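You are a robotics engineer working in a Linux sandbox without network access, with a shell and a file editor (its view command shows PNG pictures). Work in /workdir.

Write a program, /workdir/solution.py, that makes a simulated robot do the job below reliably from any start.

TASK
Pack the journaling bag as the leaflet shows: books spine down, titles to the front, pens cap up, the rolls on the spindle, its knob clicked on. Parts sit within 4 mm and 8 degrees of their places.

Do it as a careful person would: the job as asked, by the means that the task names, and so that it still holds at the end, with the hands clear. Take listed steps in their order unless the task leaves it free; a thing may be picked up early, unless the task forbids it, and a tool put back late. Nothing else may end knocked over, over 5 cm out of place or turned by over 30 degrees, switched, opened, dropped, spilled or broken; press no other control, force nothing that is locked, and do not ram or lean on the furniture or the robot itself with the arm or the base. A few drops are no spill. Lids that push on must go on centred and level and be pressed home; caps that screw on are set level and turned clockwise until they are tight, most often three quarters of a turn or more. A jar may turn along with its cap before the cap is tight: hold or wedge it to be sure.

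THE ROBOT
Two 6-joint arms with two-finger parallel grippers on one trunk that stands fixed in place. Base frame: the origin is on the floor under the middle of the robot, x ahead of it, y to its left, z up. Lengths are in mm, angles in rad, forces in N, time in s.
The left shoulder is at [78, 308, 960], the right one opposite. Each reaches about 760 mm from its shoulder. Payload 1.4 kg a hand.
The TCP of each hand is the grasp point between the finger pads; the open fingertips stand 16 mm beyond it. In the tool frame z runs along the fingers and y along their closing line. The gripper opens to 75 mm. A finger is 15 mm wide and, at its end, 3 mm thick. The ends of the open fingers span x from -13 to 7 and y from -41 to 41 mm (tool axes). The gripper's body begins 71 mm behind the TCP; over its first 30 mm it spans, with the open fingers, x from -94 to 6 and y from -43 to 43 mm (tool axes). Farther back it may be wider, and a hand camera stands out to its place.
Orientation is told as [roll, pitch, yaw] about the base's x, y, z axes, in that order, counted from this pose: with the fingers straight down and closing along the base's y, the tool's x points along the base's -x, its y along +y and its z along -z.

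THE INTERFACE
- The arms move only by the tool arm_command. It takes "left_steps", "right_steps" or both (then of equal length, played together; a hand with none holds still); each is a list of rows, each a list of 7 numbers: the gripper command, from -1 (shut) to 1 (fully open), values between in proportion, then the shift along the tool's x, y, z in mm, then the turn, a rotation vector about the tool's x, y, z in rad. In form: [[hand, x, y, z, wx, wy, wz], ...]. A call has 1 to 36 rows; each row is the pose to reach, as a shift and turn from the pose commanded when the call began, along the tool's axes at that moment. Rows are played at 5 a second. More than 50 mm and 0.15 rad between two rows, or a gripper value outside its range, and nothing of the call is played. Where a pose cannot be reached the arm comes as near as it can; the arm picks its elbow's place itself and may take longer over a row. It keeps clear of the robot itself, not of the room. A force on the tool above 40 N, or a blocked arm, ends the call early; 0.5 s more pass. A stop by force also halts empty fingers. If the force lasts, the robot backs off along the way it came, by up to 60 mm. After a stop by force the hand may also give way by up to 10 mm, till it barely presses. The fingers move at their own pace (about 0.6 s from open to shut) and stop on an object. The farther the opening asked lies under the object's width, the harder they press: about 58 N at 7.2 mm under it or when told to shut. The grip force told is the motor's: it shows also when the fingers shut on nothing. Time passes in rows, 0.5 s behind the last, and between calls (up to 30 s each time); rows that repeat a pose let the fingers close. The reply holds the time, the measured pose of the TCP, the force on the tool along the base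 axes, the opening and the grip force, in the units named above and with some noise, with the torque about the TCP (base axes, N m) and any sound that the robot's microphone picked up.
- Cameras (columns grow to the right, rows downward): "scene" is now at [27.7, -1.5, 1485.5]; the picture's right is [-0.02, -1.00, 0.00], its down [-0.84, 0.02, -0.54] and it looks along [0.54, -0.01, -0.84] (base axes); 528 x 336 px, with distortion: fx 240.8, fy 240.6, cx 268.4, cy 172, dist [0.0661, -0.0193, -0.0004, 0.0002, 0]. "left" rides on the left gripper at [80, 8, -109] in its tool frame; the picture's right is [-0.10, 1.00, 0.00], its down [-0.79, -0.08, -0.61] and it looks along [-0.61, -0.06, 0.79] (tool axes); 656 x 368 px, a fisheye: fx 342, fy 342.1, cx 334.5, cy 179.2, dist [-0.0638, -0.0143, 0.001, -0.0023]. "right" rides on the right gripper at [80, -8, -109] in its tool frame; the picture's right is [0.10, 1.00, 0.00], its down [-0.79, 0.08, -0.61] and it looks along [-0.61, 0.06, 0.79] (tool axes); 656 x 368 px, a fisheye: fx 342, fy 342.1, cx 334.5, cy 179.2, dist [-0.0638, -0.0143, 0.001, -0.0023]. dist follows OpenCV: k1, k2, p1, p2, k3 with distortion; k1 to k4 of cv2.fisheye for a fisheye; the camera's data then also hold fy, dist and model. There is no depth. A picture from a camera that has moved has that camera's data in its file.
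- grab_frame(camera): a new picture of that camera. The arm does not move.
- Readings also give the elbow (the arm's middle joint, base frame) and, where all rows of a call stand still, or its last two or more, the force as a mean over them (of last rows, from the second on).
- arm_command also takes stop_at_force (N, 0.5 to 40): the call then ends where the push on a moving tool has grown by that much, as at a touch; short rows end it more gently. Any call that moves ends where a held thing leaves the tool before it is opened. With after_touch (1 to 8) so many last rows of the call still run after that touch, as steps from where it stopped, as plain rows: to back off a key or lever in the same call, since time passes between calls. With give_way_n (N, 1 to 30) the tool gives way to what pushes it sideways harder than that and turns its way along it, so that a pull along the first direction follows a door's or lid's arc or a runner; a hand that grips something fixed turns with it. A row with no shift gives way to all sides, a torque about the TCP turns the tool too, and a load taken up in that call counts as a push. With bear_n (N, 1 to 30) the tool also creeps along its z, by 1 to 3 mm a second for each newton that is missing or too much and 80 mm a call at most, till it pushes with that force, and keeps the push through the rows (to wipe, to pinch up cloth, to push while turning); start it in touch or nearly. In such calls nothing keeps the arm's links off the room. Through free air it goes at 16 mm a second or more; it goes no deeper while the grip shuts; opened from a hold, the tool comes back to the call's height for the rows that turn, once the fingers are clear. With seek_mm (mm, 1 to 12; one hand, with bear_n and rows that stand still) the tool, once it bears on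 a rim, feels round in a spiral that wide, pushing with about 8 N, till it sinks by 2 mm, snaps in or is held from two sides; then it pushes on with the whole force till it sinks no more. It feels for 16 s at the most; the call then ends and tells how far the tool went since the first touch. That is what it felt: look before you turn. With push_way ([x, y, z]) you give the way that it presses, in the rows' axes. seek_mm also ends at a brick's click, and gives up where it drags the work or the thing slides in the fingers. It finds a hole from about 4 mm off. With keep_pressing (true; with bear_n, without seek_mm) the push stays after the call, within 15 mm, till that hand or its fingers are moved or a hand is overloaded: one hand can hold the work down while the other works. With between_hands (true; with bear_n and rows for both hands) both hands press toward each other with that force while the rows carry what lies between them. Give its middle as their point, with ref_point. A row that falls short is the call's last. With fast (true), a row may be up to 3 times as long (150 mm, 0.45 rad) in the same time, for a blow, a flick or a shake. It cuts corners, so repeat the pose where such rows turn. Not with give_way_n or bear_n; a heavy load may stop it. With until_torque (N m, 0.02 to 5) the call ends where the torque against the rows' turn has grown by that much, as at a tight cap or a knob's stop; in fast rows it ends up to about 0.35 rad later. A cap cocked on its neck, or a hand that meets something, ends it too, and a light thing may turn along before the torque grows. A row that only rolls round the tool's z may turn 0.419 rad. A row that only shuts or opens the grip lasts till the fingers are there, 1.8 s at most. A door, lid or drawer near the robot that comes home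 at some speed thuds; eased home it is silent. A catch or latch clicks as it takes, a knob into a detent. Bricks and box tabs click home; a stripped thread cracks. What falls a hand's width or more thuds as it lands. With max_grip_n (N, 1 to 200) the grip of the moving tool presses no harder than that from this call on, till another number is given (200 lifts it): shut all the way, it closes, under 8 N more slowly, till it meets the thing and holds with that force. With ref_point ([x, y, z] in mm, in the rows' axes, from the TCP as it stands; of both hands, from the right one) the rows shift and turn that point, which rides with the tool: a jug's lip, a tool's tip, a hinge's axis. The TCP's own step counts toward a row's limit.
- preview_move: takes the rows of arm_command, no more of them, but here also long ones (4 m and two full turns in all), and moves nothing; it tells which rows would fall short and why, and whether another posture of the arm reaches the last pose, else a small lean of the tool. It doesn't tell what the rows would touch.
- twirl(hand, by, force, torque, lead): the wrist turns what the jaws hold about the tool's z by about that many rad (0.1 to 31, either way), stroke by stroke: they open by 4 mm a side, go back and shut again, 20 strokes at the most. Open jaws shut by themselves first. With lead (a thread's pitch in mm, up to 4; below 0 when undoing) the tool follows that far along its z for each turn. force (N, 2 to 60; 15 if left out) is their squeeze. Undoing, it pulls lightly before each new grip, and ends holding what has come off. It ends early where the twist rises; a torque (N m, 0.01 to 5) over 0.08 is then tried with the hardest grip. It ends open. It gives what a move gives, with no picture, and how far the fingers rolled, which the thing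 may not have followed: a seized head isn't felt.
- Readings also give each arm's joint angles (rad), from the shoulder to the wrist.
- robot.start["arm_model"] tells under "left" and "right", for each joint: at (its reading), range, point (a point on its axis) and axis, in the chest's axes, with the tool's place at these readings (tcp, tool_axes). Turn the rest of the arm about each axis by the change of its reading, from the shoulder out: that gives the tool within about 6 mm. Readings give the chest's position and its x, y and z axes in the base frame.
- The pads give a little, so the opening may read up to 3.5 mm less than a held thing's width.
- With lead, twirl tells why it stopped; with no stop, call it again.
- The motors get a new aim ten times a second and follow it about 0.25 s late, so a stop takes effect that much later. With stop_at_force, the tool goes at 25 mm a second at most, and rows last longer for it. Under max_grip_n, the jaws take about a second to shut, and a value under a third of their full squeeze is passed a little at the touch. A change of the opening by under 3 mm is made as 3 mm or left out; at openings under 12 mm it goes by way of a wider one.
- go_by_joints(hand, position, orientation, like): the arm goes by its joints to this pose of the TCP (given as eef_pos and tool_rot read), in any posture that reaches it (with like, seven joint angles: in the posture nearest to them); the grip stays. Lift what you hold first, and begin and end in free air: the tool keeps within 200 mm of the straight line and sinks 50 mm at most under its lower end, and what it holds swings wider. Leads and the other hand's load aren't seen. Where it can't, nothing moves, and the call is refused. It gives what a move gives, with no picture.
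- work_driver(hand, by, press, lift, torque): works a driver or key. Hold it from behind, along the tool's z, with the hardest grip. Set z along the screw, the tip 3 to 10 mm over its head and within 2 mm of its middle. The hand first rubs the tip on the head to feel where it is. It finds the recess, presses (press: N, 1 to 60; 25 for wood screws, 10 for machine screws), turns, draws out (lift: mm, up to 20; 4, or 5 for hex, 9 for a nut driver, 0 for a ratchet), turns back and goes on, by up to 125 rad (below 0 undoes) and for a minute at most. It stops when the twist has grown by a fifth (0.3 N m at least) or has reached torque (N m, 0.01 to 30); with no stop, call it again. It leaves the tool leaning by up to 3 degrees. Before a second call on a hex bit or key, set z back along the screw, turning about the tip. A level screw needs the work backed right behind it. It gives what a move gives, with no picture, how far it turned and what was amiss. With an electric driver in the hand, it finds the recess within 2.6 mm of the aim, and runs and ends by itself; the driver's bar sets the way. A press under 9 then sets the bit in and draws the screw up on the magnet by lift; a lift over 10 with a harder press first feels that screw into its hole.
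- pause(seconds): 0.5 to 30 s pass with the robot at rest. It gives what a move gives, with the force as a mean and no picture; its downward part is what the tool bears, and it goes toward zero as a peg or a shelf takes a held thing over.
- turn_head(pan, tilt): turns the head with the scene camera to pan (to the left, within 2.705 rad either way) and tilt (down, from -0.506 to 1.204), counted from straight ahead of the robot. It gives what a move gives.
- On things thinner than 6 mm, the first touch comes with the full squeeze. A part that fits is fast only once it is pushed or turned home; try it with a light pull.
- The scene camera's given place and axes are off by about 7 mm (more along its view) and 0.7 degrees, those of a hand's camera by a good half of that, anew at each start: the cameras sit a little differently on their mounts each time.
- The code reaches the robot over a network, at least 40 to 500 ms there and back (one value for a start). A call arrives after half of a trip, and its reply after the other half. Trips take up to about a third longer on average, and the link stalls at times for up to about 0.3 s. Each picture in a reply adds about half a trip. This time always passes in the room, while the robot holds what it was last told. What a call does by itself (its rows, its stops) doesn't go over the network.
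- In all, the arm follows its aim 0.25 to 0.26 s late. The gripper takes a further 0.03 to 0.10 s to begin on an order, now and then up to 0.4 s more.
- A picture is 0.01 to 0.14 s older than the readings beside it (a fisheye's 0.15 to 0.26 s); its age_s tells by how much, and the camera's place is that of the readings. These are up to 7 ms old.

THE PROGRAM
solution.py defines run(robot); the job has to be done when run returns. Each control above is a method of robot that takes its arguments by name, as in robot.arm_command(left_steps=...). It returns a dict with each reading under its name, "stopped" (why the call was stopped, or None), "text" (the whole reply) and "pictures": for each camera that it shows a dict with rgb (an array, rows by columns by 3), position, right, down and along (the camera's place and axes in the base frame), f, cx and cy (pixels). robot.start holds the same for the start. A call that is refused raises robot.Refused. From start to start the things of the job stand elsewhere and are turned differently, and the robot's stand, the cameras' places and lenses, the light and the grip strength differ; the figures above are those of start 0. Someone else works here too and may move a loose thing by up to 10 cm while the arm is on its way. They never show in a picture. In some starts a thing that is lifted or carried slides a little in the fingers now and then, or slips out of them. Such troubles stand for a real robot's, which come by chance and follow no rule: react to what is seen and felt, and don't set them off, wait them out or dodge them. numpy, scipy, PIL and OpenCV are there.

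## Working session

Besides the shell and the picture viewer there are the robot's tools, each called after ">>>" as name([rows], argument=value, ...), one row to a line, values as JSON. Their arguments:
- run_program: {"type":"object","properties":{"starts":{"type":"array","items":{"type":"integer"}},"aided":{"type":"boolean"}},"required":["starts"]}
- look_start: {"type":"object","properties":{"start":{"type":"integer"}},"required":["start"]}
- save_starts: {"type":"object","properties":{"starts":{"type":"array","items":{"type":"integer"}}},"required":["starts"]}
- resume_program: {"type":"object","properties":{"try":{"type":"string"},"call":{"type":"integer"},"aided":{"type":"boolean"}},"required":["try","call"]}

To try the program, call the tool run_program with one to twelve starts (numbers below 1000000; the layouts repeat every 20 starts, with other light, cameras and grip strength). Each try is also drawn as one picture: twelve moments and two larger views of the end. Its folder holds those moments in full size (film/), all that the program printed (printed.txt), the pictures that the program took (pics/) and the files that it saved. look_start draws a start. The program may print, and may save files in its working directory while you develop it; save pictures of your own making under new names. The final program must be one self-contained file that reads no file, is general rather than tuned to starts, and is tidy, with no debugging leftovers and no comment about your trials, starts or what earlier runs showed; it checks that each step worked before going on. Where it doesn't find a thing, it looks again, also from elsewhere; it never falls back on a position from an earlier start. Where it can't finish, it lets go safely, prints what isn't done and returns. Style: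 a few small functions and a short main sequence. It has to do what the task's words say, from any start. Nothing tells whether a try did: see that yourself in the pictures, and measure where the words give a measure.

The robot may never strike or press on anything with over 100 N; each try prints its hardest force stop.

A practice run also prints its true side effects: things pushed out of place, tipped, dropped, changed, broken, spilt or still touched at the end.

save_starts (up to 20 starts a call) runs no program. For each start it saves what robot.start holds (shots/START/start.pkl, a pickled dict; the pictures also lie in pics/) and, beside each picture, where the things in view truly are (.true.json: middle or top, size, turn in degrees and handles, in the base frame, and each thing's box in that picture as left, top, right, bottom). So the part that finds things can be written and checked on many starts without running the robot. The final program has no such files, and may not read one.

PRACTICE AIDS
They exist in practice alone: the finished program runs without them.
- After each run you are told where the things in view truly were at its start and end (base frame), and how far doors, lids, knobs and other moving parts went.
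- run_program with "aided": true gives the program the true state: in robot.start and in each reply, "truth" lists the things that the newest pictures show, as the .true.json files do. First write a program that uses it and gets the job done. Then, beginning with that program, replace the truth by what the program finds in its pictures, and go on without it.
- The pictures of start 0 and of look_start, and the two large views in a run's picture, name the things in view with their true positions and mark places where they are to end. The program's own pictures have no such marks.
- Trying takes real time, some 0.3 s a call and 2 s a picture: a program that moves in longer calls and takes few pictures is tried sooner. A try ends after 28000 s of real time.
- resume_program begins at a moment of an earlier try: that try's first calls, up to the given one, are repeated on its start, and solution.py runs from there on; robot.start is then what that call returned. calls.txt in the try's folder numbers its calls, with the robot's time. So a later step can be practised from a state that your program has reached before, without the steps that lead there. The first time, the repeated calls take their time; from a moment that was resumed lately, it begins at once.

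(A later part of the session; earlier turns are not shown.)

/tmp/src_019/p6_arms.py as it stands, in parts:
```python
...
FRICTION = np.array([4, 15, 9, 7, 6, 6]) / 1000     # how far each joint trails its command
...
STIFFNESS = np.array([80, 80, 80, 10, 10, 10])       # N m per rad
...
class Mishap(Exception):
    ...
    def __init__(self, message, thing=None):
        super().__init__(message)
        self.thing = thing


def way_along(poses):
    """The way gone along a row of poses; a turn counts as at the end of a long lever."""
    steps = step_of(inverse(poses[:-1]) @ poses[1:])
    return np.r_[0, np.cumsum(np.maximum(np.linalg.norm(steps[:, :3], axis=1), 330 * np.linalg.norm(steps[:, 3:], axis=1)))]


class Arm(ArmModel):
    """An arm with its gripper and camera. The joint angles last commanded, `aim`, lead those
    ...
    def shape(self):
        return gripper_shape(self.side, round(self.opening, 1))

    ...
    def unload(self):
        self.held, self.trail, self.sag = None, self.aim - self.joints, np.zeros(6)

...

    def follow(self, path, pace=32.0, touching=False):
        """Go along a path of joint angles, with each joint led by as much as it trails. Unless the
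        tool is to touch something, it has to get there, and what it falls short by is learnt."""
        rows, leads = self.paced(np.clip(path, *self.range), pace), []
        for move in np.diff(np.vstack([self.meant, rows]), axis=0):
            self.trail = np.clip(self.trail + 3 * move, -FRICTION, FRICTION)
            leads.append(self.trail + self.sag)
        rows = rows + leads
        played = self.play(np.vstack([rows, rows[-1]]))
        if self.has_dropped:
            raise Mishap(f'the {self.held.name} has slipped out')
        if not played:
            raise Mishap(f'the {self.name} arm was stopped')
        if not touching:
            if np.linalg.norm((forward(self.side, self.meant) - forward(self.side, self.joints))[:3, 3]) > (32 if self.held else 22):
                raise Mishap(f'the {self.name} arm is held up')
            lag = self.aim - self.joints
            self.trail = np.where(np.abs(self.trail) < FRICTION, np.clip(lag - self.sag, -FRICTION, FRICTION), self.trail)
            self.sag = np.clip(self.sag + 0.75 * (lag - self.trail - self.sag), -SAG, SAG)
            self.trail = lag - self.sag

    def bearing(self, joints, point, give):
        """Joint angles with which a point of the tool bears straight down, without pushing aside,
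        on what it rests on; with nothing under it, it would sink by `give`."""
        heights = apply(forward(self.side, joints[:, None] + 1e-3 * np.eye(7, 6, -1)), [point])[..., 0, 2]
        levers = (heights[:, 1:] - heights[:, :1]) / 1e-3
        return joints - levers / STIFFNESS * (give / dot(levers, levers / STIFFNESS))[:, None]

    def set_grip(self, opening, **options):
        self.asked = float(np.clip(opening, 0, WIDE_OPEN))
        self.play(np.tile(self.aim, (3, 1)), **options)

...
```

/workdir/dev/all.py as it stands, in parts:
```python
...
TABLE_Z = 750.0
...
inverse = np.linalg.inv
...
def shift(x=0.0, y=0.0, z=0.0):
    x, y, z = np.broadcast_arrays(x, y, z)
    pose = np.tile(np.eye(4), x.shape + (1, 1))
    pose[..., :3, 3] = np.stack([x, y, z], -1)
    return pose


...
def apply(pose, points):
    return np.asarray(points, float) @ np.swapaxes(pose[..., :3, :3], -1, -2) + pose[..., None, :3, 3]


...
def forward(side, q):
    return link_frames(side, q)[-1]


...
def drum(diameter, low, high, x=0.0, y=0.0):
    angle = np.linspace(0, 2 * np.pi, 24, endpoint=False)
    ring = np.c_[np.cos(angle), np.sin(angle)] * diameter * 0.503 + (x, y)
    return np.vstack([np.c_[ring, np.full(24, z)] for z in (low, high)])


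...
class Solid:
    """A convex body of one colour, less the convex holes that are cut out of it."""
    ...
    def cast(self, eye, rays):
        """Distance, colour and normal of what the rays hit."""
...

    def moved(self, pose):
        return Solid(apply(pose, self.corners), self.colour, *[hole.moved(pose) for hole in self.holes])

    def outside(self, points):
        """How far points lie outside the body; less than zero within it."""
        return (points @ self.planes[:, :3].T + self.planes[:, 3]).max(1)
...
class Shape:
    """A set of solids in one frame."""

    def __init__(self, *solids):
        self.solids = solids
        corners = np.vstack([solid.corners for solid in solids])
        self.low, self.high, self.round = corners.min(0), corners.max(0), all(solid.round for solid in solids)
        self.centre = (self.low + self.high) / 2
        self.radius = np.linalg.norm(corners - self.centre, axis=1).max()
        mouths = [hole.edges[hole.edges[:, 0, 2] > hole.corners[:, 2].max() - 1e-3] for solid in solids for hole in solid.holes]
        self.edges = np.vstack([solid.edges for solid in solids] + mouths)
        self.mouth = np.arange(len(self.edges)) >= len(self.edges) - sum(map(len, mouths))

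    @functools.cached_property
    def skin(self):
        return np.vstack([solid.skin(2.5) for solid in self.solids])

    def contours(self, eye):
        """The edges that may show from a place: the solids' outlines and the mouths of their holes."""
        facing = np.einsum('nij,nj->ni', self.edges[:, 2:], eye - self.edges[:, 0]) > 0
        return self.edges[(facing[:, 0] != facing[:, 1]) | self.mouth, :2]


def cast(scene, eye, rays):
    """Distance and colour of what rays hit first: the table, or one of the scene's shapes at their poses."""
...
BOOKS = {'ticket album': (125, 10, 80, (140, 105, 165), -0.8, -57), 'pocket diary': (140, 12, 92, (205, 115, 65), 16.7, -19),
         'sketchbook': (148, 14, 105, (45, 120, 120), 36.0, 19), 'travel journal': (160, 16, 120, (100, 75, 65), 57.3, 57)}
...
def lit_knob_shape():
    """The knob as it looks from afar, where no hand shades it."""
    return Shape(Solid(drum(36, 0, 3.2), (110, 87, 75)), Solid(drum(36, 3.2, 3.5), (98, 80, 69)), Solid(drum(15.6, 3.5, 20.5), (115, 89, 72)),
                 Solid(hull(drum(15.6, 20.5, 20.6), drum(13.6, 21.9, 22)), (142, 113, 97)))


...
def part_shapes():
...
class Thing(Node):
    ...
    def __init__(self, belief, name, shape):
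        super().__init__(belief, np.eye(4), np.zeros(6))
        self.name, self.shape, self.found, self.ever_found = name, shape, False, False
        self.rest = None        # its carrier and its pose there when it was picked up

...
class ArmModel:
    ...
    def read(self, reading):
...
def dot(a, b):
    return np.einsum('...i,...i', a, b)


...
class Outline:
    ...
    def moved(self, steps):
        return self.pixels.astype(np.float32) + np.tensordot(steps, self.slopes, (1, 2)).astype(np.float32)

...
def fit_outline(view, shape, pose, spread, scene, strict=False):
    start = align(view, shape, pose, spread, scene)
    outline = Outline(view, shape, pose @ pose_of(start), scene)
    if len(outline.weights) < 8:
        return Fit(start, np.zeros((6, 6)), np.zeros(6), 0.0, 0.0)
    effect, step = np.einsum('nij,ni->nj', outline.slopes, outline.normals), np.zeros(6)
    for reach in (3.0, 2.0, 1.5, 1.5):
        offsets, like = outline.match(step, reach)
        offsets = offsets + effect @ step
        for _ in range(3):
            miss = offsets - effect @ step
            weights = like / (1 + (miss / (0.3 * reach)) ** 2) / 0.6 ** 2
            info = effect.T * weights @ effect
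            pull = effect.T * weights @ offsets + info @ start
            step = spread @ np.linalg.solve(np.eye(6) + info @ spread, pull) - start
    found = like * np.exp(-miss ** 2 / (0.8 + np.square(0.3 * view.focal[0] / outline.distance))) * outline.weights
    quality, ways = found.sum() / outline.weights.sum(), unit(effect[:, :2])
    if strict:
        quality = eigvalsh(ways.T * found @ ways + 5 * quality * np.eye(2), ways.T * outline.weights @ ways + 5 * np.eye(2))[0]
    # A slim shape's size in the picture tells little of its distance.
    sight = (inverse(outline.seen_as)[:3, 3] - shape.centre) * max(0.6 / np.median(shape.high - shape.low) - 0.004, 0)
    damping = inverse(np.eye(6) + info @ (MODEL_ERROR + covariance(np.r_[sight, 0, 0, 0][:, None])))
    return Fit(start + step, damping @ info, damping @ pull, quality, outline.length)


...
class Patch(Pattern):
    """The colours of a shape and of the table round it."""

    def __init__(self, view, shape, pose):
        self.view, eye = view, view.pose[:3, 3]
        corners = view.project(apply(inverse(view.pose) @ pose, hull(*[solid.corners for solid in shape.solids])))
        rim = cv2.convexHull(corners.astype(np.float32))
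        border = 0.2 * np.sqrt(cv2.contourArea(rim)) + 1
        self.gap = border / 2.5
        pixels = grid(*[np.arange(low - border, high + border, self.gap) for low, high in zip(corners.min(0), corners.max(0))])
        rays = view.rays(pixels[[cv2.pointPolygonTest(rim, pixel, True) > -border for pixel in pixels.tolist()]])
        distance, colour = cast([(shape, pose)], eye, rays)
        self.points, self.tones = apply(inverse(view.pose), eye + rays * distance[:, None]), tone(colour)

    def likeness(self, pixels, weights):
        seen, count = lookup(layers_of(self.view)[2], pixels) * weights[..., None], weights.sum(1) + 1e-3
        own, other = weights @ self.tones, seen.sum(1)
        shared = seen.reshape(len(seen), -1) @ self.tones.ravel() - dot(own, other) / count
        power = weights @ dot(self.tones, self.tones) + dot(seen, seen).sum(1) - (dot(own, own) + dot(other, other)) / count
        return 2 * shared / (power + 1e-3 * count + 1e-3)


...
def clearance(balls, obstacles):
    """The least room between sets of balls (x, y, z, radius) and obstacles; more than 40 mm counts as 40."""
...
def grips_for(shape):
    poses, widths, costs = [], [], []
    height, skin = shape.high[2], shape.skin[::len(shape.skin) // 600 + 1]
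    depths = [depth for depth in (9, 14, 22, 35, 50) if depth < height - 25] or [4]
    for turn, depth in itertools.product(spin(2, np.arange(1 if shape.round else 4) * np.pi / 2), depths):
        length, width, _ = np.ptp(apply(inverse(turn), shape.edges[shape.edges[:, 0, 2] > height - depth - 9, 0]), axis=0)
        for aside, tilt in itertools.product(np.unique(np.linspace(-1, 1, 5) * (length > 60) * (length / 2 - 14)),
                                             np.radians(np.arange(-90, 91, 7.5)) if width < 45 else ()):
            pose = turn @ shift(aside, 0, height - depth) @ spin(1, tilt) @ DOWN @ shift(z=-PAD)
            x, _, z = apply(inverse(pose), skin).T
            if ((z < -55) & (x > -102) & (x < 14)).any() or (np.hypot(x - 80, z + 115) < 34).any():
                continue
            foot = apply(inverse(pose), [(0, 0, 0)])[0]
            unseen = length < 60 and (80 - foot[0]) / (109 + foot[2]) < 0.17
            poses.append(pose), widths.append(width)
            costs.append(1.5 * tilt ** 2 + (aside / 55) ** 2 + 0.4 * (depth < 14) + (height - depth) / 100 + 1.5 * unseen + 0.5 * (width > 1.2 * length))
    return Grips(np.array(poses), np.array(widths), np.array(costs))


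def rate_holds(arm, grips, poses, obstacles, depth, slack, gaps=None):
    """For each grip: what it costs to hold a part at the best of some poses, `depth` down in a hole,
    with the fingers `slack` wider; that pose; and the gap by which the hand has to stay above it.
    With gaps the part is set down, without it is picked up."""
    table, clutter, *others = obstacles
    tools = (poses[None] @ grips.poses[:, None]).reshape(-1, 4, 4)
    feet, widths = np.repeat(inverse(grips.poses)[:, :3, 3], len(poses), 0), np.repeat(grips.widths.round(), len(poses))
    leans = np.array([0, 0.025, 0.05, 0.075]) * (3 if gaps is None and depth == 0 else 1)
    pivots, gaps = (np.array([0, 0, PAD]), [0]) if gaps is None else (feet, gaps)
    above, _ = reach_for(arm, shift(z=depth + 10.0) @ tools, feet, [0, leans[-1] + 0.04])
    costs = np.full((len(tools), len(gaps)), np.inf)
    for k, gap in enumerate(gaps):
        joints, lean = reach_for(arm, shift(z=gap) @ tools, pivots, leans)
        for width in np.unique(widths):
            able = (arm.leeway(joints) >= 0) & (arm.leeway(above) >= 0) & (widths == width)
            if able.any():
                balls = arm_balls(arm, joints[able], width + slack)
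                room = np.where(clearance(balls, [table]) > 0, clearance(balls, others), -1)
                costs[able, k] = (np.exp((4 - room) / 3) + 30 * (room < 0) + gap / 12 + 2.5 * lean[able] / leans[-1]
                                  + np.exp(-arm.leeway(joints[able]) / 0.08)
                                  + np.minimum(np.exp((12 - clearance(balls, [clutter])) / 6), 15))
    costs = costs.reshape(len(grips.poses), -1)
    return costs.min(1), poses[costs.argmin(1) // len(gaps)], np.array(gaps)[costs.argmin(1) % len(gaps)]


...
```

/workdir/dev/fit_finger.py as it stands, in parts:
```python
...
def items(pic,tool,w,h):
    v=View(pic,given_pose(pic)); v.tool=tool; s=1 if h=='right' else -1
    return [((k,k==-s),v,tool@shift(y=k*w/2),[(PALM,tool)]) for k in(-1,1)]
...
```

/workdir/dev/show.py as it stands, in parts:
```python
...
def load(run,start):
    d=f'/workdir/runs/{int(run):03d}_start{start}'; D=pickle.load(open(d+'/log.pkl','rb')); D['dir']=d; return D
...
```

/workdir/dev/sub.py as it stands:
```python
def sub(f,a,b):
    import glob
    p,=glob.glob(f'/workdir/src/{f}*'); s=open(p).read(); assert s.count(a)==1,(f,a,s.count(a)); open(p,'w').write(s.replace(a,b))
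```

```bash
cd /workdir/dev; export OMP_NUM_THREADS=1 OPENBLAS_NUM_THREADS=1; cat > s51.py <<'E'
from lib import *
O=pickle.load(open('/tmp/q0.pkl','rb'))+pickle.load(open('/tmp/q1.pkl','rb'))
O=[o for o in O if o[4]['len']>60]
pos=lambda f,k=.8:np.exp(-f['d']**2/(k+np.square(0.3*342/f['dist'])))
c=lambda x:np.clip(x,0,1)
M={'cur':lambda f:f['l']*pos(f),'sat':lambda f:c(f['l']/.6)*pos(f),'ori':lambda f:f['l']*pos(f)*c(f['ori']),'ori2':lambda f:f['l']*pos(f)*c(f['ori'])**2,'satori':lambda f:c(f['l']/.7)*pos(f)*c(f['ori']/.8),
 'l2':lambda f:f['l']**2*pos(f),'wide':lambda f:f['l']*pos(f,2),'wideori':lambda f:f['l']*pos(f,2)*c(f['ori']),'rate':lambda f:f['rate'],'rateori':lambda f:f['rate']*c(f['ori0']),'ori0':lambda f:f['ori0'],'rateori2':lambda f:f['rate']*c(f['ori0'])**2,'rate+':lambda f:(f['rate']+f['l']*pos(f))*c(f['ori0'])/2}
def Q(f,m,strict):
    fo=m(f)*f['w']; q=fo.sum()/f['w'].sum(); w=f['ways']
    return eigvalsh(w.T*fo@w+5*q*np.eye(2),w.T*f['w']@w+5*np.eye(2))[0] if strict else q
kind=lambda n:'bag' if n=='bag' else 'car' if n in('rack','block') else 'knob' if n=='knob' else 'book' if n in BOOKS else 'part'
for name,m in M.items():
  for strict in (0,1):
    o=f'{name:8}{strict}'
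    for k in ('bag','car','book','part','knob'):
        S=[(x[3],Q(x[4],m,strict)) for x in O if kind(x[2])==k and x[4]['len']>(450 if k in('bag','car') else 60)]; p=np.array([q for t,q in S if t]); n=np.array([q for t,q in S if not t])
        e,t=min(((p<t).mean()+(n>=t).mean(),t) for t in np.arange(0,.6,.005)); o+=f' | {k} {np.percentile(p,2):.2f} {np.percentile(n,98):.2f} e{e*100:.0f}@{t:.2f}'
    print(o)
E
python s51.py
```

```text
cur     0 | bag 0.35 0.43 e10@0.35 | car 0.32 0.52 e18@0.35 | book 0.31 0.54 e34@0.29 | part 0.30 0.42 e9@0.30 | knob 0.26 0.42 e10@0.29
cur     1 | bag 0.29 0.24 e1@0.26 | car 0.30 0.25 e1@0.27 | book 0.17 0.37 e10@0.26 | part 0.26 0.39 e8@0.26 | knob 0.21 0.38 e11@0.27
sat     0 | bag 0.50 0.56 e8@0.50 | car 0.51 0.75 e18@0.55 | book 0.50 0.71 e26@0.53 | part 0.45 0.59 e10@0.46 | knob 0.40 0.52 e11@0.43
sat     1 | bag 0.44 0.32 e0@0.36 | car 0.49 0.40 e1@0.40 | book 0.26 0.51 e10@0.47 | part 0.40 0.56 e8@0.39 | knob 0.33 0.48 e11@0.40
ori     0 | bag 0.27 0.35 e12@0.28 | car 0.25 0.49 e19@0.27 | book 0.27 0.50 e31@0.27 | part 0.18 0.28 e14@0.25 | knob 0.16 0.37 e13@0.16
ori     1 | bag 0.21 0.18 e1@0.21 | car 0.23 0.23 e4@0.23 | book 0.13 0.34 e10@0.25 | part 0.15 0.23 e11@0.19 | knob 0.12 0.33 e10@0.14
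ori2    0 | bag 0.24 0.33 e13@0.23 | car 0.23 0.48 e20@0.25 | book 0.25 0.48 e34@0.24 | part 0.13 0.25 e16@0.23 | knob 0.11 0.33 e15@0.14
ori2    1 | bag 0.18 0.17 e3@0.15 | car 0.21 0.22 e6@0.20 | book 0.12 0.33 e11@0.19 | part 0.11 0.19 e11@0.17 | knob 0.09 0.30 e13@0.10
satori  0 | bag 0.39 0.47 e10@0.40 | car 0.38 0.69 e20@0.47 | book 0.41 0.64 e29@0.40 | part 0.28 0.43 e14@0.37 | knob 0.25 0.49 e11@0.25
satori  1 | bag 0.32 0.23 e1@0.27 | car 0.36 0.34 e2@0.35 | book 0.20 0.45 e10@0.38 | part 0.24 0.37 e9@0.28 | knob 0.20 0.45 e13@0.21
l2      0 | bag 0.22 0.33 e13@0.21 | car 0.16 0.35 e23@0.17 | book 0.16 0.42 e39@0.18 | part 0.17 0.26 e13@0.20 | knob 0.14 0.34 e16@0.17
l2      1 | bag 0.17 0.17 e3@0.16 | car 0.14 0.16 e7@0.15 | book 0.10 0.26 e8@0.14 | part 0.15 0.23 e9@0.14 | knob 0.11 0.30 e15@0.15
wide    0 | bag 0.41 0.47 e9@0.42 | car 0.35 0.53 e19@0.35 | book 0.34 0.59 e33@0.37 | part 0.35 0.47 e10@0.34 | knob 0.30 0.50 e11@0.35
wide    1 | bag 0.35 0.28 e1@0.29 | car 0.34 0.31 e3@0.33 | book 0.19 0.40 e10@0.32 | part 0.32 0.44 e8@0.29 | knob 0.25 0.45 e13@0.33
wideori 0 | bag 0.31 0.38 e10@0.32 | car 0.27 0.50 e20@0.30 | book 0.31 0.53 e35@0.31 | part 0.22 0.33 e13@0.28 | knob 0.19 0.43 e10@0.19
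wideori 1 | bag 0.25 0.20 e1@0.23 | car 0.26 0.27 e4@0.23 | book 0.14 0.37 e10@0.29 | part 0.19 0.25 e10@0.23 | knob 0.15 0.39 e10@0.17
rate    0 | bag 0.54 0.53 e2@0.54 | car 0.42 0.55 e19@0.42 | book 0.40 0.67 e38@0.43 | part 0.40 0.59 e14@0.46 | knob 0.44 0.67 e16@0.46
rate    1 | bag 0.50 0.37 e1@0.40 | car 0.39 0.40 e4@0.41 | book 0.27 0.47 e13@0.39 | part 0.38 0.55 e11@0.38 | knob 0.38 0.65 e18@0.42
rateori 0 | bag 0.41 0.44 e6@0.42 | car 0.33 0.52 e24@0.39 | book 0.35 0.62 e33@0.39 | part 0.26 0.41 e14@0.35 | knob 0.25 0.57 e14@0.24
rateori 1 | bag 0.31 0.26 e1@0.29 | car 0.28 0.33 e6@0.27 | book 0.19 0.42 e13@0.30 | part 0.22 0.33 e12@0.21 | knob 0.22 0.53 e14@0.18
ori0    0 | bag 0.65 0.58 e2@0.58 | car 0.64 0.74 e26@0.59 | book 0.72 0.89 e62@0.59 | part 0.40 0.69 e16@0.56 | knob 0.31 0.71 e13@0.42
ori0    1 | bag 0.48 0.42 e3@0.44 | car 0.54 0.59 e6@0.56 | book 0.12 0.71 e20@0.51 | part 0.30 0.58 e12@0.35 | knob 0.27 0.61 e13@0.40
rateori20 | bag 0.34 0.41 e7@0.37 | car 0.29 0.51 e28@0.29 | book 0.32 0.59 e34@0.36 | part 0.19 0.36 e16@0.29 | knob 0.17 0.51 e16@0.18
rateori21 | bag 0.25 0.23 e3@0.24 | car 0.23 0.31 e7@0.23 | book 0.16 0.40 e14@0.29 | part 0.16 0.28 e13@0.17 | knob 0.15 0.46 e14@0.15
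rate+   0 | bag 0.34 0.39 e8@0.36 | car 0.30 0.51 e19@0.32 | book 0.33 0.54 e35@0.33 | part 0.23 0.33 e14@0.29 | knob 0.20 0.47 e14@0.19
rate+   1 | bag 0.28 0.21 e1@0.24 | car 0.26 0.29 e5@0.23 | book 0.16 0.38 e11@0.28 | part 0.19 0.28 e11@0.21 | knob 0.18 0.43 e14@0.15
```

```bash
cd /workdir/dev; export OMP_NUM_THREADS=1 OPENBLAS_NUM_THREADS=1; python - <<'E'
from sub import sub
# ---- vision
sub('p5','''    found = like * np.exp(-miss ** 2 / (0.8 + np.square(0.3 * view.focal[0] / outline.distance))) * outline.weights
''','''    like = np.minimum(4 / 3 * like, 0.8) if strict else like
    found = like * np.exp(-miss ** 2 / (0.8 + np.square(0.3 * view.focal[0] / outline.distance))) * outline.weights
''')
sub('p5','''        distance, colour = cast([(shape, pose)], eye, rays)
        self.points, self.tones''','''        level = shift(z=TABLE_Z - apply(pose, shape.skin[::20])[:, 2].min())
        distance, colour = cast([(shape, level @ pose)], eye + level[:3, 3], rays)
        self.points, self.tones''')
sub('p5','"""The colours of a shape and of the table round it."""','"""The colours of a shape and of the ground round it, which is taken to look like the table."""')
# ---- things
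sub('p3','''    return Shape(Solid(drum(36, 0, 3.2), (110, 87, 75)), Solid(drum(36, 3.2, 3.5), (98, 80, 69)), Solid(drum(15.6, 3.5, 20.5), (115, 89, 72)),
''','''    return Shape(Solid(drum(37, 0, 3.4), (103, 83, 71)), Solid(drum(15.6, 3.4, 20.5), (115, 89, 72)),
''')
# ---- arms
sub('p6','''    def follow(self, path, pace=32.0, touching=False):
        """Go along a path of joint angles, with each joint led by as much as it trails. Unless the
        tool is to touch something, it has to get there, and what it falls short by is learnt."""''','''    def follow(self, path, pace=32.0, touching=False, drive=0.0):
        """Go along a path of joint angles, with each joint led by as much as it trails, the way it moves or
        is driven. Unless the tool is to touch something, it has to get there, and what it falls short by is learnt."""''')
sub('p6','self.trail + 3 * move, -FRICTION','self.trail + 3 * move + drive, -FRICTION')
s=open('/workdir/src/p6_arms.py').read()
s=s[:s.index('    def bearing')]+'''    def give(self, joints, point, forces):
        """How far the command has to lead the joints for a point of the tool to push with some forces."""
        spots = apply(forward(self.side, joints[:, None] + 1e-3 * np.eye(7, 6, -1)), [point])[..., 0, :]
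        return dot(spots[:, 1:] - spots[:, :1], forces[:, None]) / STIFFNESS

'''+s[s.index('    def set_grip'):]
open('/workdir/src/p6_arms.py','w').write(s)
sub('p6','''        self.thing = thing

''','''        self.thing = thing


class Missed(Mishap):
    """A thing is not where it was thought to be."""

    def __init__(self, thing):
        super().__init__(f'the {thing.name} is not where it was', thing)

''')
sub('p6','''        self.held, self.trail, self.sag = None, self.aim - self.joints, np.zeros(6)''','''        self.held.shape = self.held.free_shape
        self.held, self.trail, self.sag = None, self.aim - self.joints, np.zeros(6)''')
sub('p4','''        self.name, self.shape, self.found, self.ever_found = name, shape, False, False
''','''        self.name, self.found, self.ever_found = name, False, False
        self.shape = self.free_shape = shape
''')
sub('p2','''    @functools.cached_property
    def skin(self):''','''    def moved(self, pose):
        return Shape(*[solid.moved(pose) for solid in self.solids])

    @functools.cached_property
    def skin(self):''')
# ---- paths
sub('p7','''        length, width, _ = np.ptp(apply(inverse(turn), shape.edges[shape.edges[:, 0, 2] > height - depth - 9, 0]), axis=0)
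''','''        (length, width, _), (_, upper, _) = [np.ptp(apply(inverse(turn), shape.edges[shape.edges[:, 0, 2] > height - depth - below, 0]), axis=0)
                                             for below in (9, 0)]
''')
sub('p7','if width < 45 else ()','if width < min(45, upper + 2) else ()')
sub('p7','room = np.where(clearance(balls, [table]) > 0, clearance(balls, others), -1)','''over = clearance(balls, [table])
                room = np.minimum(clearance(balls, others), np.where(over > 0, 40, over))''')
E
python - <<'E'
from lib import *
for n,sh in part_shapes().items():
    g=grips_for(sh); print(n,len(g.costs),np.unique(g.widths.round(1)))
E
```

```text
ticket album 892 [10.]
pocket diary 816 [12.]
sketchbook 801 [14.]
travel journal 786 [16.]
teal roll 25 [41.4]
cream roll 25 [41.4]
black roll 25 [41.4]
red pen 125 [12.8]
orange pen 125 [12.8]
green pen 125 [12.8]
blue pen 125 [12.8]
purple pen 125 [12.8]
knob 25 [16.8]
paste stick 125 [19.8]
eraser 300 [10.8 11.6 20.4 21.6]
correction roller 250 [11.5 15.  29. ]
peg stamp 400 [18.]
ink pad 300 [16.8 35.4]
ruler 500 [ 3.6 25.6]
```

```bash
cd /workdir; wc -l src/*.py; cat src/p8*.py
```

```text
  120 src/p1_geometry.py
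  132 src/p2_solids.py
  139 src/p3_things.py
  153 src/p4_belief.py
  326 src/p5_vision.py
  138 src/p6_arms.py
  241 src/p7_paths.py
  272 src/p8_room.py
  302 src/p9_job.py
 1823 total


# ---------------------------------------------------------------- finding and following the things

CARRIERS = ('bag', 'rack', 'block')
WORK_AREA = (180, 780, -650, 650)
SURE = 0.3          # an outline counts as found when this share of it shows


def leading(guesses, count, apart):
    """The best few of some scored poses, each some way apart from the better ones."""
    poses = []
    for _, pose in sorted(guesses, key=lambda guess: -guess[0]):
        if len(poses) < count and all(np.linalg.norm(pose[:2, 3] - other[:2, 3]) >= apart for other in poses):
            poses.append(pose)
    return poses


class Room:
    """The robot and what it knows of the things before it."""

    def __init__(self, robot):
        self.robot, self.belief, self.clutter = robot, Belief(), Clutter()
        self.arms = [Arm(robot, self.belief, name) for name in ('left', 'right')]
        self.head = Node(self.belief, np.eye(4), np.zeros(6))
        shapes = {'bag': bag_shape(), 'rack': rack_shape(), 'block': block_shape(), 'leaflet': leaflet_shape()} | part_shapes()
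        self.things = {name: Thing(self.belief, name, shape) for name, shape in shapes.items()}
        self.carriers = [self.things[name] for name in CARRIERS]
        for name, home in homes().items():
            self.stand(self.things[name], self.things[home.carrier], home.pose)

    def stand(self, part, carrier, local):
        """Take a part to stand on the table, or on the bottom of its hole, where it can lean but little."""
        if carrier is None:
            part.put(local, sigmas(4, 0.3, 0.002, 0 if part.shape.round else 0.08))
        else:
            tips = np.minimum(0.025, 0.3 / part.shape.high[1::-1])
            part.put(local, [0.7, 0.7, 0.3, *tips, 0 if part.shape.round else 0.01], carrier)

    def known(self, without=None):
        return [thing for thing in self.things.values() if thing is not without and thing.found
                and (thing.carrier not in self.carriers or thing.carrier.found)]

    def hands(self):
        return [(arm.shape, arm.pose) for arm in self.arms]

    def scene(self, without=None):
        return [(thing.shape, thing.pose) for thing in self.known(without)]

    def blocks(self, without=None):
        return [block for thing in self.known(without) if thing.carrier not in self.arms for block in blocks_of(thing)]

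    def obstacles(self, without=None):
        """All there is to keep clear of; a thing that is lost gets a wide berth."""
        known, berth = self.known(), (100, 100, 0)
        lost = [Block(thing.pose, thing.shape.low - berth, thing.shape.high + berth) for thing in self.things.values() if thing not in known]
        return [TABLE, self.clutter, *TRUNK, *self.blocks(without), *lost]

    # Moving about

    def go(self, arm, goal):
        """Bring a tool to a pose, or as near above it as there is room, with the other arm out of the way."""
        for other in self.arms:
            if other is not arm:
                self.park(other)
        arm.parked = False
        arm.follow(route(arm, goal, self.obstacles()))

    def park(self, arm):
        if not arm.parked:
            arm.follow(route(arm, shift(190, -510 * arm.side, 1050) @ spin(2, -arm.side) @ DOWN, self.obstacles()))
            arm.parked = True

    # Following what has been found

    def fit(self, view, camera, thing, extra=np.zeros(6)):
        view.pose, view.hands = camera.pose, self.hands()
        spread = self.belief.spread_of(thing.slope_from(camera)) + covariance(extra)
        return fit_outline(view, thing.shape, thing.pose, spread, self.scene(thing), strict=thing.name == 'bag')

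    def doubt(self, thing):
        """How far a thing may have been nudged, or have slid in the fingers."""
        if thing.carrier in self.arms:
            along = np.r_[thing.local[:3, 2] * (6, 0, 6), 0, 0, 0]
            return adjoint(inverse(shift(z=-PAD) @ thing.local)) @ np.c_[np.diag([1.5, 0.2, 1.5, 0.003, 0.1, 0.003]), along]
        if thing.carrier is None:
            return sigmas(5, 0, 0, 0 if thing.shape.round else 10 / thing.shape.radius ** 1.1)
        return sigmas(1, 4, 0.03, 0)

    def track(self, view, camera, thing):
        """Bring a thing's pose up to date from a view, and note there whether it is shown or missed."""
        fit, held = self.fit(view, camera, thing), thing.carrier in self.arms
        if fit.length < 60:
            return
        if held or fit.quality < SURE + 0.17:
            other = self.fit(view, camera, thing, self.doubt(thing))
            needed = max(SURE + 0.05, (1.15 if held else 1.25) * fit.quality, fit.quality + 0.08)
            if other.quality > needed and other.length > min(2 * thing.shape.radius + 60, 300):
                thing.loosen(self.doubt(thing))
                fit = other
        if fit.quality > SURE and np.abs(fit.step * (1, 1, 1, 100, 100, 100)).max() > 3:
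            self.belief.fuse(thing.slope_from(camera), fit.info, fit.pull, final=False)
            fit = self.fit(view, camera, thing)
        if fit.quality > SURE:
            self.belief.fuse(thing.slope_from(camera), fit.info, fit.pull)
            view.shown.append(thing)
        elif fit.length > 3 * thing.shape.radius:
            view.missed.append(thing)

    def look(self, arm, *parts):
        """Take a picture with a hand's camera and follow in it the carriers, some parts and the loose things."""
        view = View(arm.photo(), arm.camera.pose, self.hands())
        known = self.known()
        for thing in dict.fromkeys([*self.carriers, *parts, *[thing for thing in known if thing.carrier is None]]):
            if thing in known:
                self.track(view, arm.camera, thing)
        return view

    def look_at(self, target, used=(), *parts, close=False):
        """Look at a point with the nearer of the hands that can, or with the empty one."""
        for arm in sorted(self.arms, key=lambda arm: np.linalg.norm(arm_base(arm.side)[:3, 3] - target) + 150 * arm.parked + 500 * bool(arm.held)):
            pose = vantage(arm, target, close, self.obstacles(), used)
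            if pose is not None:
                self.go(arm, pose)
                return self.chart(self.look(arm, *parts))
        raise Mishap('there is no way to look there')

    def chart(self, view):
        view.screen(self.scene())
        self.clutter.carve(view)
        self.clutter.update(self.blocks())
        return view

    # Finding things

    def find_large(self, things):
        """Find those of some large things that are missing, as the head sees them with what they hold."""
        for pan, tilt in ((0, 1.0), (0.3, 0.9), (-0.3, 0.9), (0, 1.15)):
            missing = [thing for thing in things if not thing.found]
            if not missing:
                return
            for arm in self.arms:
                self.park(arm)
            self.robot.turn_head(pan=pan, tilt=tilt)
            picture = self.robot.grab_frame(camera='scene')['pictures']['scene']
            self.head.put(given_pose(picture), [5, 5, 7, 0.01, 0.01, 0.01])
            view = View(picture, self.head.pose, self.hands())
            for thing in missing:
                self.find_with_load(view, thing)
            self.chart(view)

    def find_with_load(self, view, carrier):
        parts = [part for part in self.things.values() if part.found and part.carrier is carrier]
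        shape = Shape(*carrier.shape.solids, *[solid.moved(part.local) for part in parts for solid in part.shape.solids])
        view.screen(self.scene())
        guesses = search(view, shape, WORK_AREA, spin(2, np.radians(np.arange(0, 360, 12))), 220, FAR)
        spread = covariance(sigmas(12, 7, 0.012, 0.1))
        fit, pose = max([(fit_outline(view, shape, pose, spread, self.scene()), pose) for pose in leading(guesses, 12, 0)],
                        key=lambda entry: entry[0].quality)
        if fit.quality > SURE:
            pose = pose @ pose_of(fit.step)
            carrier.put(on_table(*pose[:2, 3], heading(pose)), sigmas(15, 0.3, 0.002, 0.05))
            self.track(view, self.head, carrier)

    def calibrate(self, arm):
        """Learn the errors of an arm and its camera from views of its fingers and of the carriers."""
        views = []
        for name in ('bag', 'bag', 'rack' if arm.side < 0 else 'block', 'bag'):
            pose = vantage(arm, self.things[name].pose[:3, 3] + (0, 0, 50), False, self.obstacles(), views)
            if pose is None:
                continue
            self.go(arm, pose)
            if not views:
                slope = -adjoint(arm.camera.local) @ arm.camera.slope_from(arm)
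                fit = fit_outline(View(arm.photo(), arm.camera.pose, []), arm.shape, arm.pose, self.belief.spread_of(slope), [])
                if fit.quality > SURE:
                    self.belief.fuse(slope, fit.info, fit.pull)
            views.append(self.chart(self.look(arm)))
        return views

    def sweep(self, spots, views, most):
        """Look over some spots of the table, each time where they have been seen least well. Adds to the views."""
        spots = spots[clearance(np.pad(spots, ((0, 0), (0, 1)))[:, None], self.blocks()) > 14]
        nearness = np.exp(-np.square(spots[:, None] - spots).sum(-1) / 70 ** 2)
        need = 1 - sum((view.sharpness(spots) for view in views), np.zeros(len(spots)))
        for _ in range(most if len(spots) else 0):
            urge = nearness @ np.maximum(need, 0) / nearness.sum(1).max()
            if urge.max() < 0.12:
                break
            views.append(self.look_at(spots[urge.argmax()], views[-3:]))
            need -= views[-1].sharpness(spots) + 0.5 * nearness[urge.argmax()]

    def surroundings(self, centres, reach):
        spots = grid(np.arange(*WORK_AREA[:2], 25.0), np.arange(*WORK_AREA[2:], 25.0), [TABLE_Z + 15])
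        offsets = (spots[:, None, :2] - np.array(centres)[:, :2]) / reach
        return spots[(np.linalg.norm(offsets, axis=-1) < 1).any(1)]

    def survey(self):
        """Find the carriers, get to know both arms, and find the parts that stand loose on the table."""
        self.find_large([self.things['leaflet'], *self.carriers])
        if not all(carrier.found for carrier in self.carriers):
            raise Mishap('the bag, the rack or the block is not to be seen')
        spots, views = self.surroundings([carrier.pose[:3, 3] for carrier in self.carriers], (190, 290)), []
        for arm in self.arms:
            own = self.calibrate(arm)[1:]
            self.sweep(spots[(spots[:, 1] - self.carriers[0].pose[1, 3]) * arm.side < 0], own, 7)
            views += own
        self.find_parts([self.things[name] for name in places() if name not in homes()], views)

    def judge(self, part, views, pose):
        """Appraise a part near a pose. The knob is as brown as the table, so the run of its edges counts as well."""
        if part.name != 'knob':
            return appraise(views, part.shape, pose, self.scene())
        score, pose = appraise(views, lit_knob_shape(), pose, self.scene())
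        return (score + retrace(views, part.shape, pose, self.scene())) / 2, pose

    def find_parts(self, parts, views):
        """Find parts that stand on the table in some views; where these leave doubt, by a closer look."""
        guesses = {part: [] for part in parts}
        for view, part in itertools.product(views, parts):
            stances = spin(2, np.arange(0, 2 * np.pi / places()[part.name].turns - 0.01, np.pi / 4))
            guesses[part] += search(view, lit_knob_shape() if part.name == 'knob' else part.shape, WORK_AREA, stances, 100, 520)
        for part in sorted(parts, key=lambda part: -part.shape.radius):
            free = [pose for pose in leading(guesses[part], 14, 20) if clearance(np.c_[apply(pose, [part.shape.centre]), 0], self.blocks()) > 2]
            ranked = sorted([self.judge(part, views, pose) for pose in free], key=lambda entry: -entry[0])
            for score, pose in ranked[:3]:
                closer = []
                while 0.24 < score < 0.45 and len(closer) < 2:
                    closer.append(self.look_at(apply(pose, [part.shape.centre])[0], closer, close=True))
                    seen, pose = self.judge(part, closer[-1:], pose)
                    score = (score + seen) / 2
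                if score > 0.35:
                    self.stand(part, None, on_table(*pose[:2, 3], heading(pose)))
                    self.clutter.update(self.blocks())
                    break

    def lose(self, thing):
        """Give up a thing's place; a part that has left the hand is first looked for where it stood."""
        if thing.carrier in self.arms:
            thing.carrier, thing.local = thing.rest
        thing.found = False

    def stands_at(self, part, carrier, local):
        """Tells whether a closer look shows a part at a place in a carrier, or on the table."""
        before, views = (part.carrier, part.local), []
        for _ in range(3):
            self.stand(part, carrier, local)
            views.append(self.look_at(apply(part.pose, [part.shape.centre * (1, 1, 1.6)])[0], views, part, close=True))
            if part in views[-1].shown and carrier not in views[-1].missed:
                return True
        (part.carrier, part.local), part.found = before, False
        if sum(carrier in view.missed for view in views) > sum(carrier in view.shown for view in views):
            raise Mishap(f'the {carrier.name} is not where it was', carrier)
        return False

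    def find_again(self, part):
        """Find the carriers that are missing, and a part: first where it was last, then ever farther round."""
        missing = [carrier for carrier in self.carriers if not carrier.found]
        self.find_large(missing)
        for carrier in missing:
            if not carrier.found or carrier not in self.look_at(carrier.pose[:3, 3] + (0, 0, 50)).shown:
                raise Mishap(f'the {carrier.name} is not to be seen', carrier)
        if part.found or part.ever_found and self.stands_at(part, part.carrier, part.local):
            return
        place = places()[part.name]
        for centres, reach, most in (([part.pose[:3, 3]], 130, 4), ([carrier.pose[:3, 3] for carrier in self.carriers], (230, 330), 16)):
            views = []
            self.sweep(self.surroundings(centres, reach), views, most)
            self.find_parts([part], views)
            if part.found or part.rest and self.stands_at(part, self.things[place.carrier], place.pose):
                return
        raise Mishap(f'the {part.name} is not to be seen')
```

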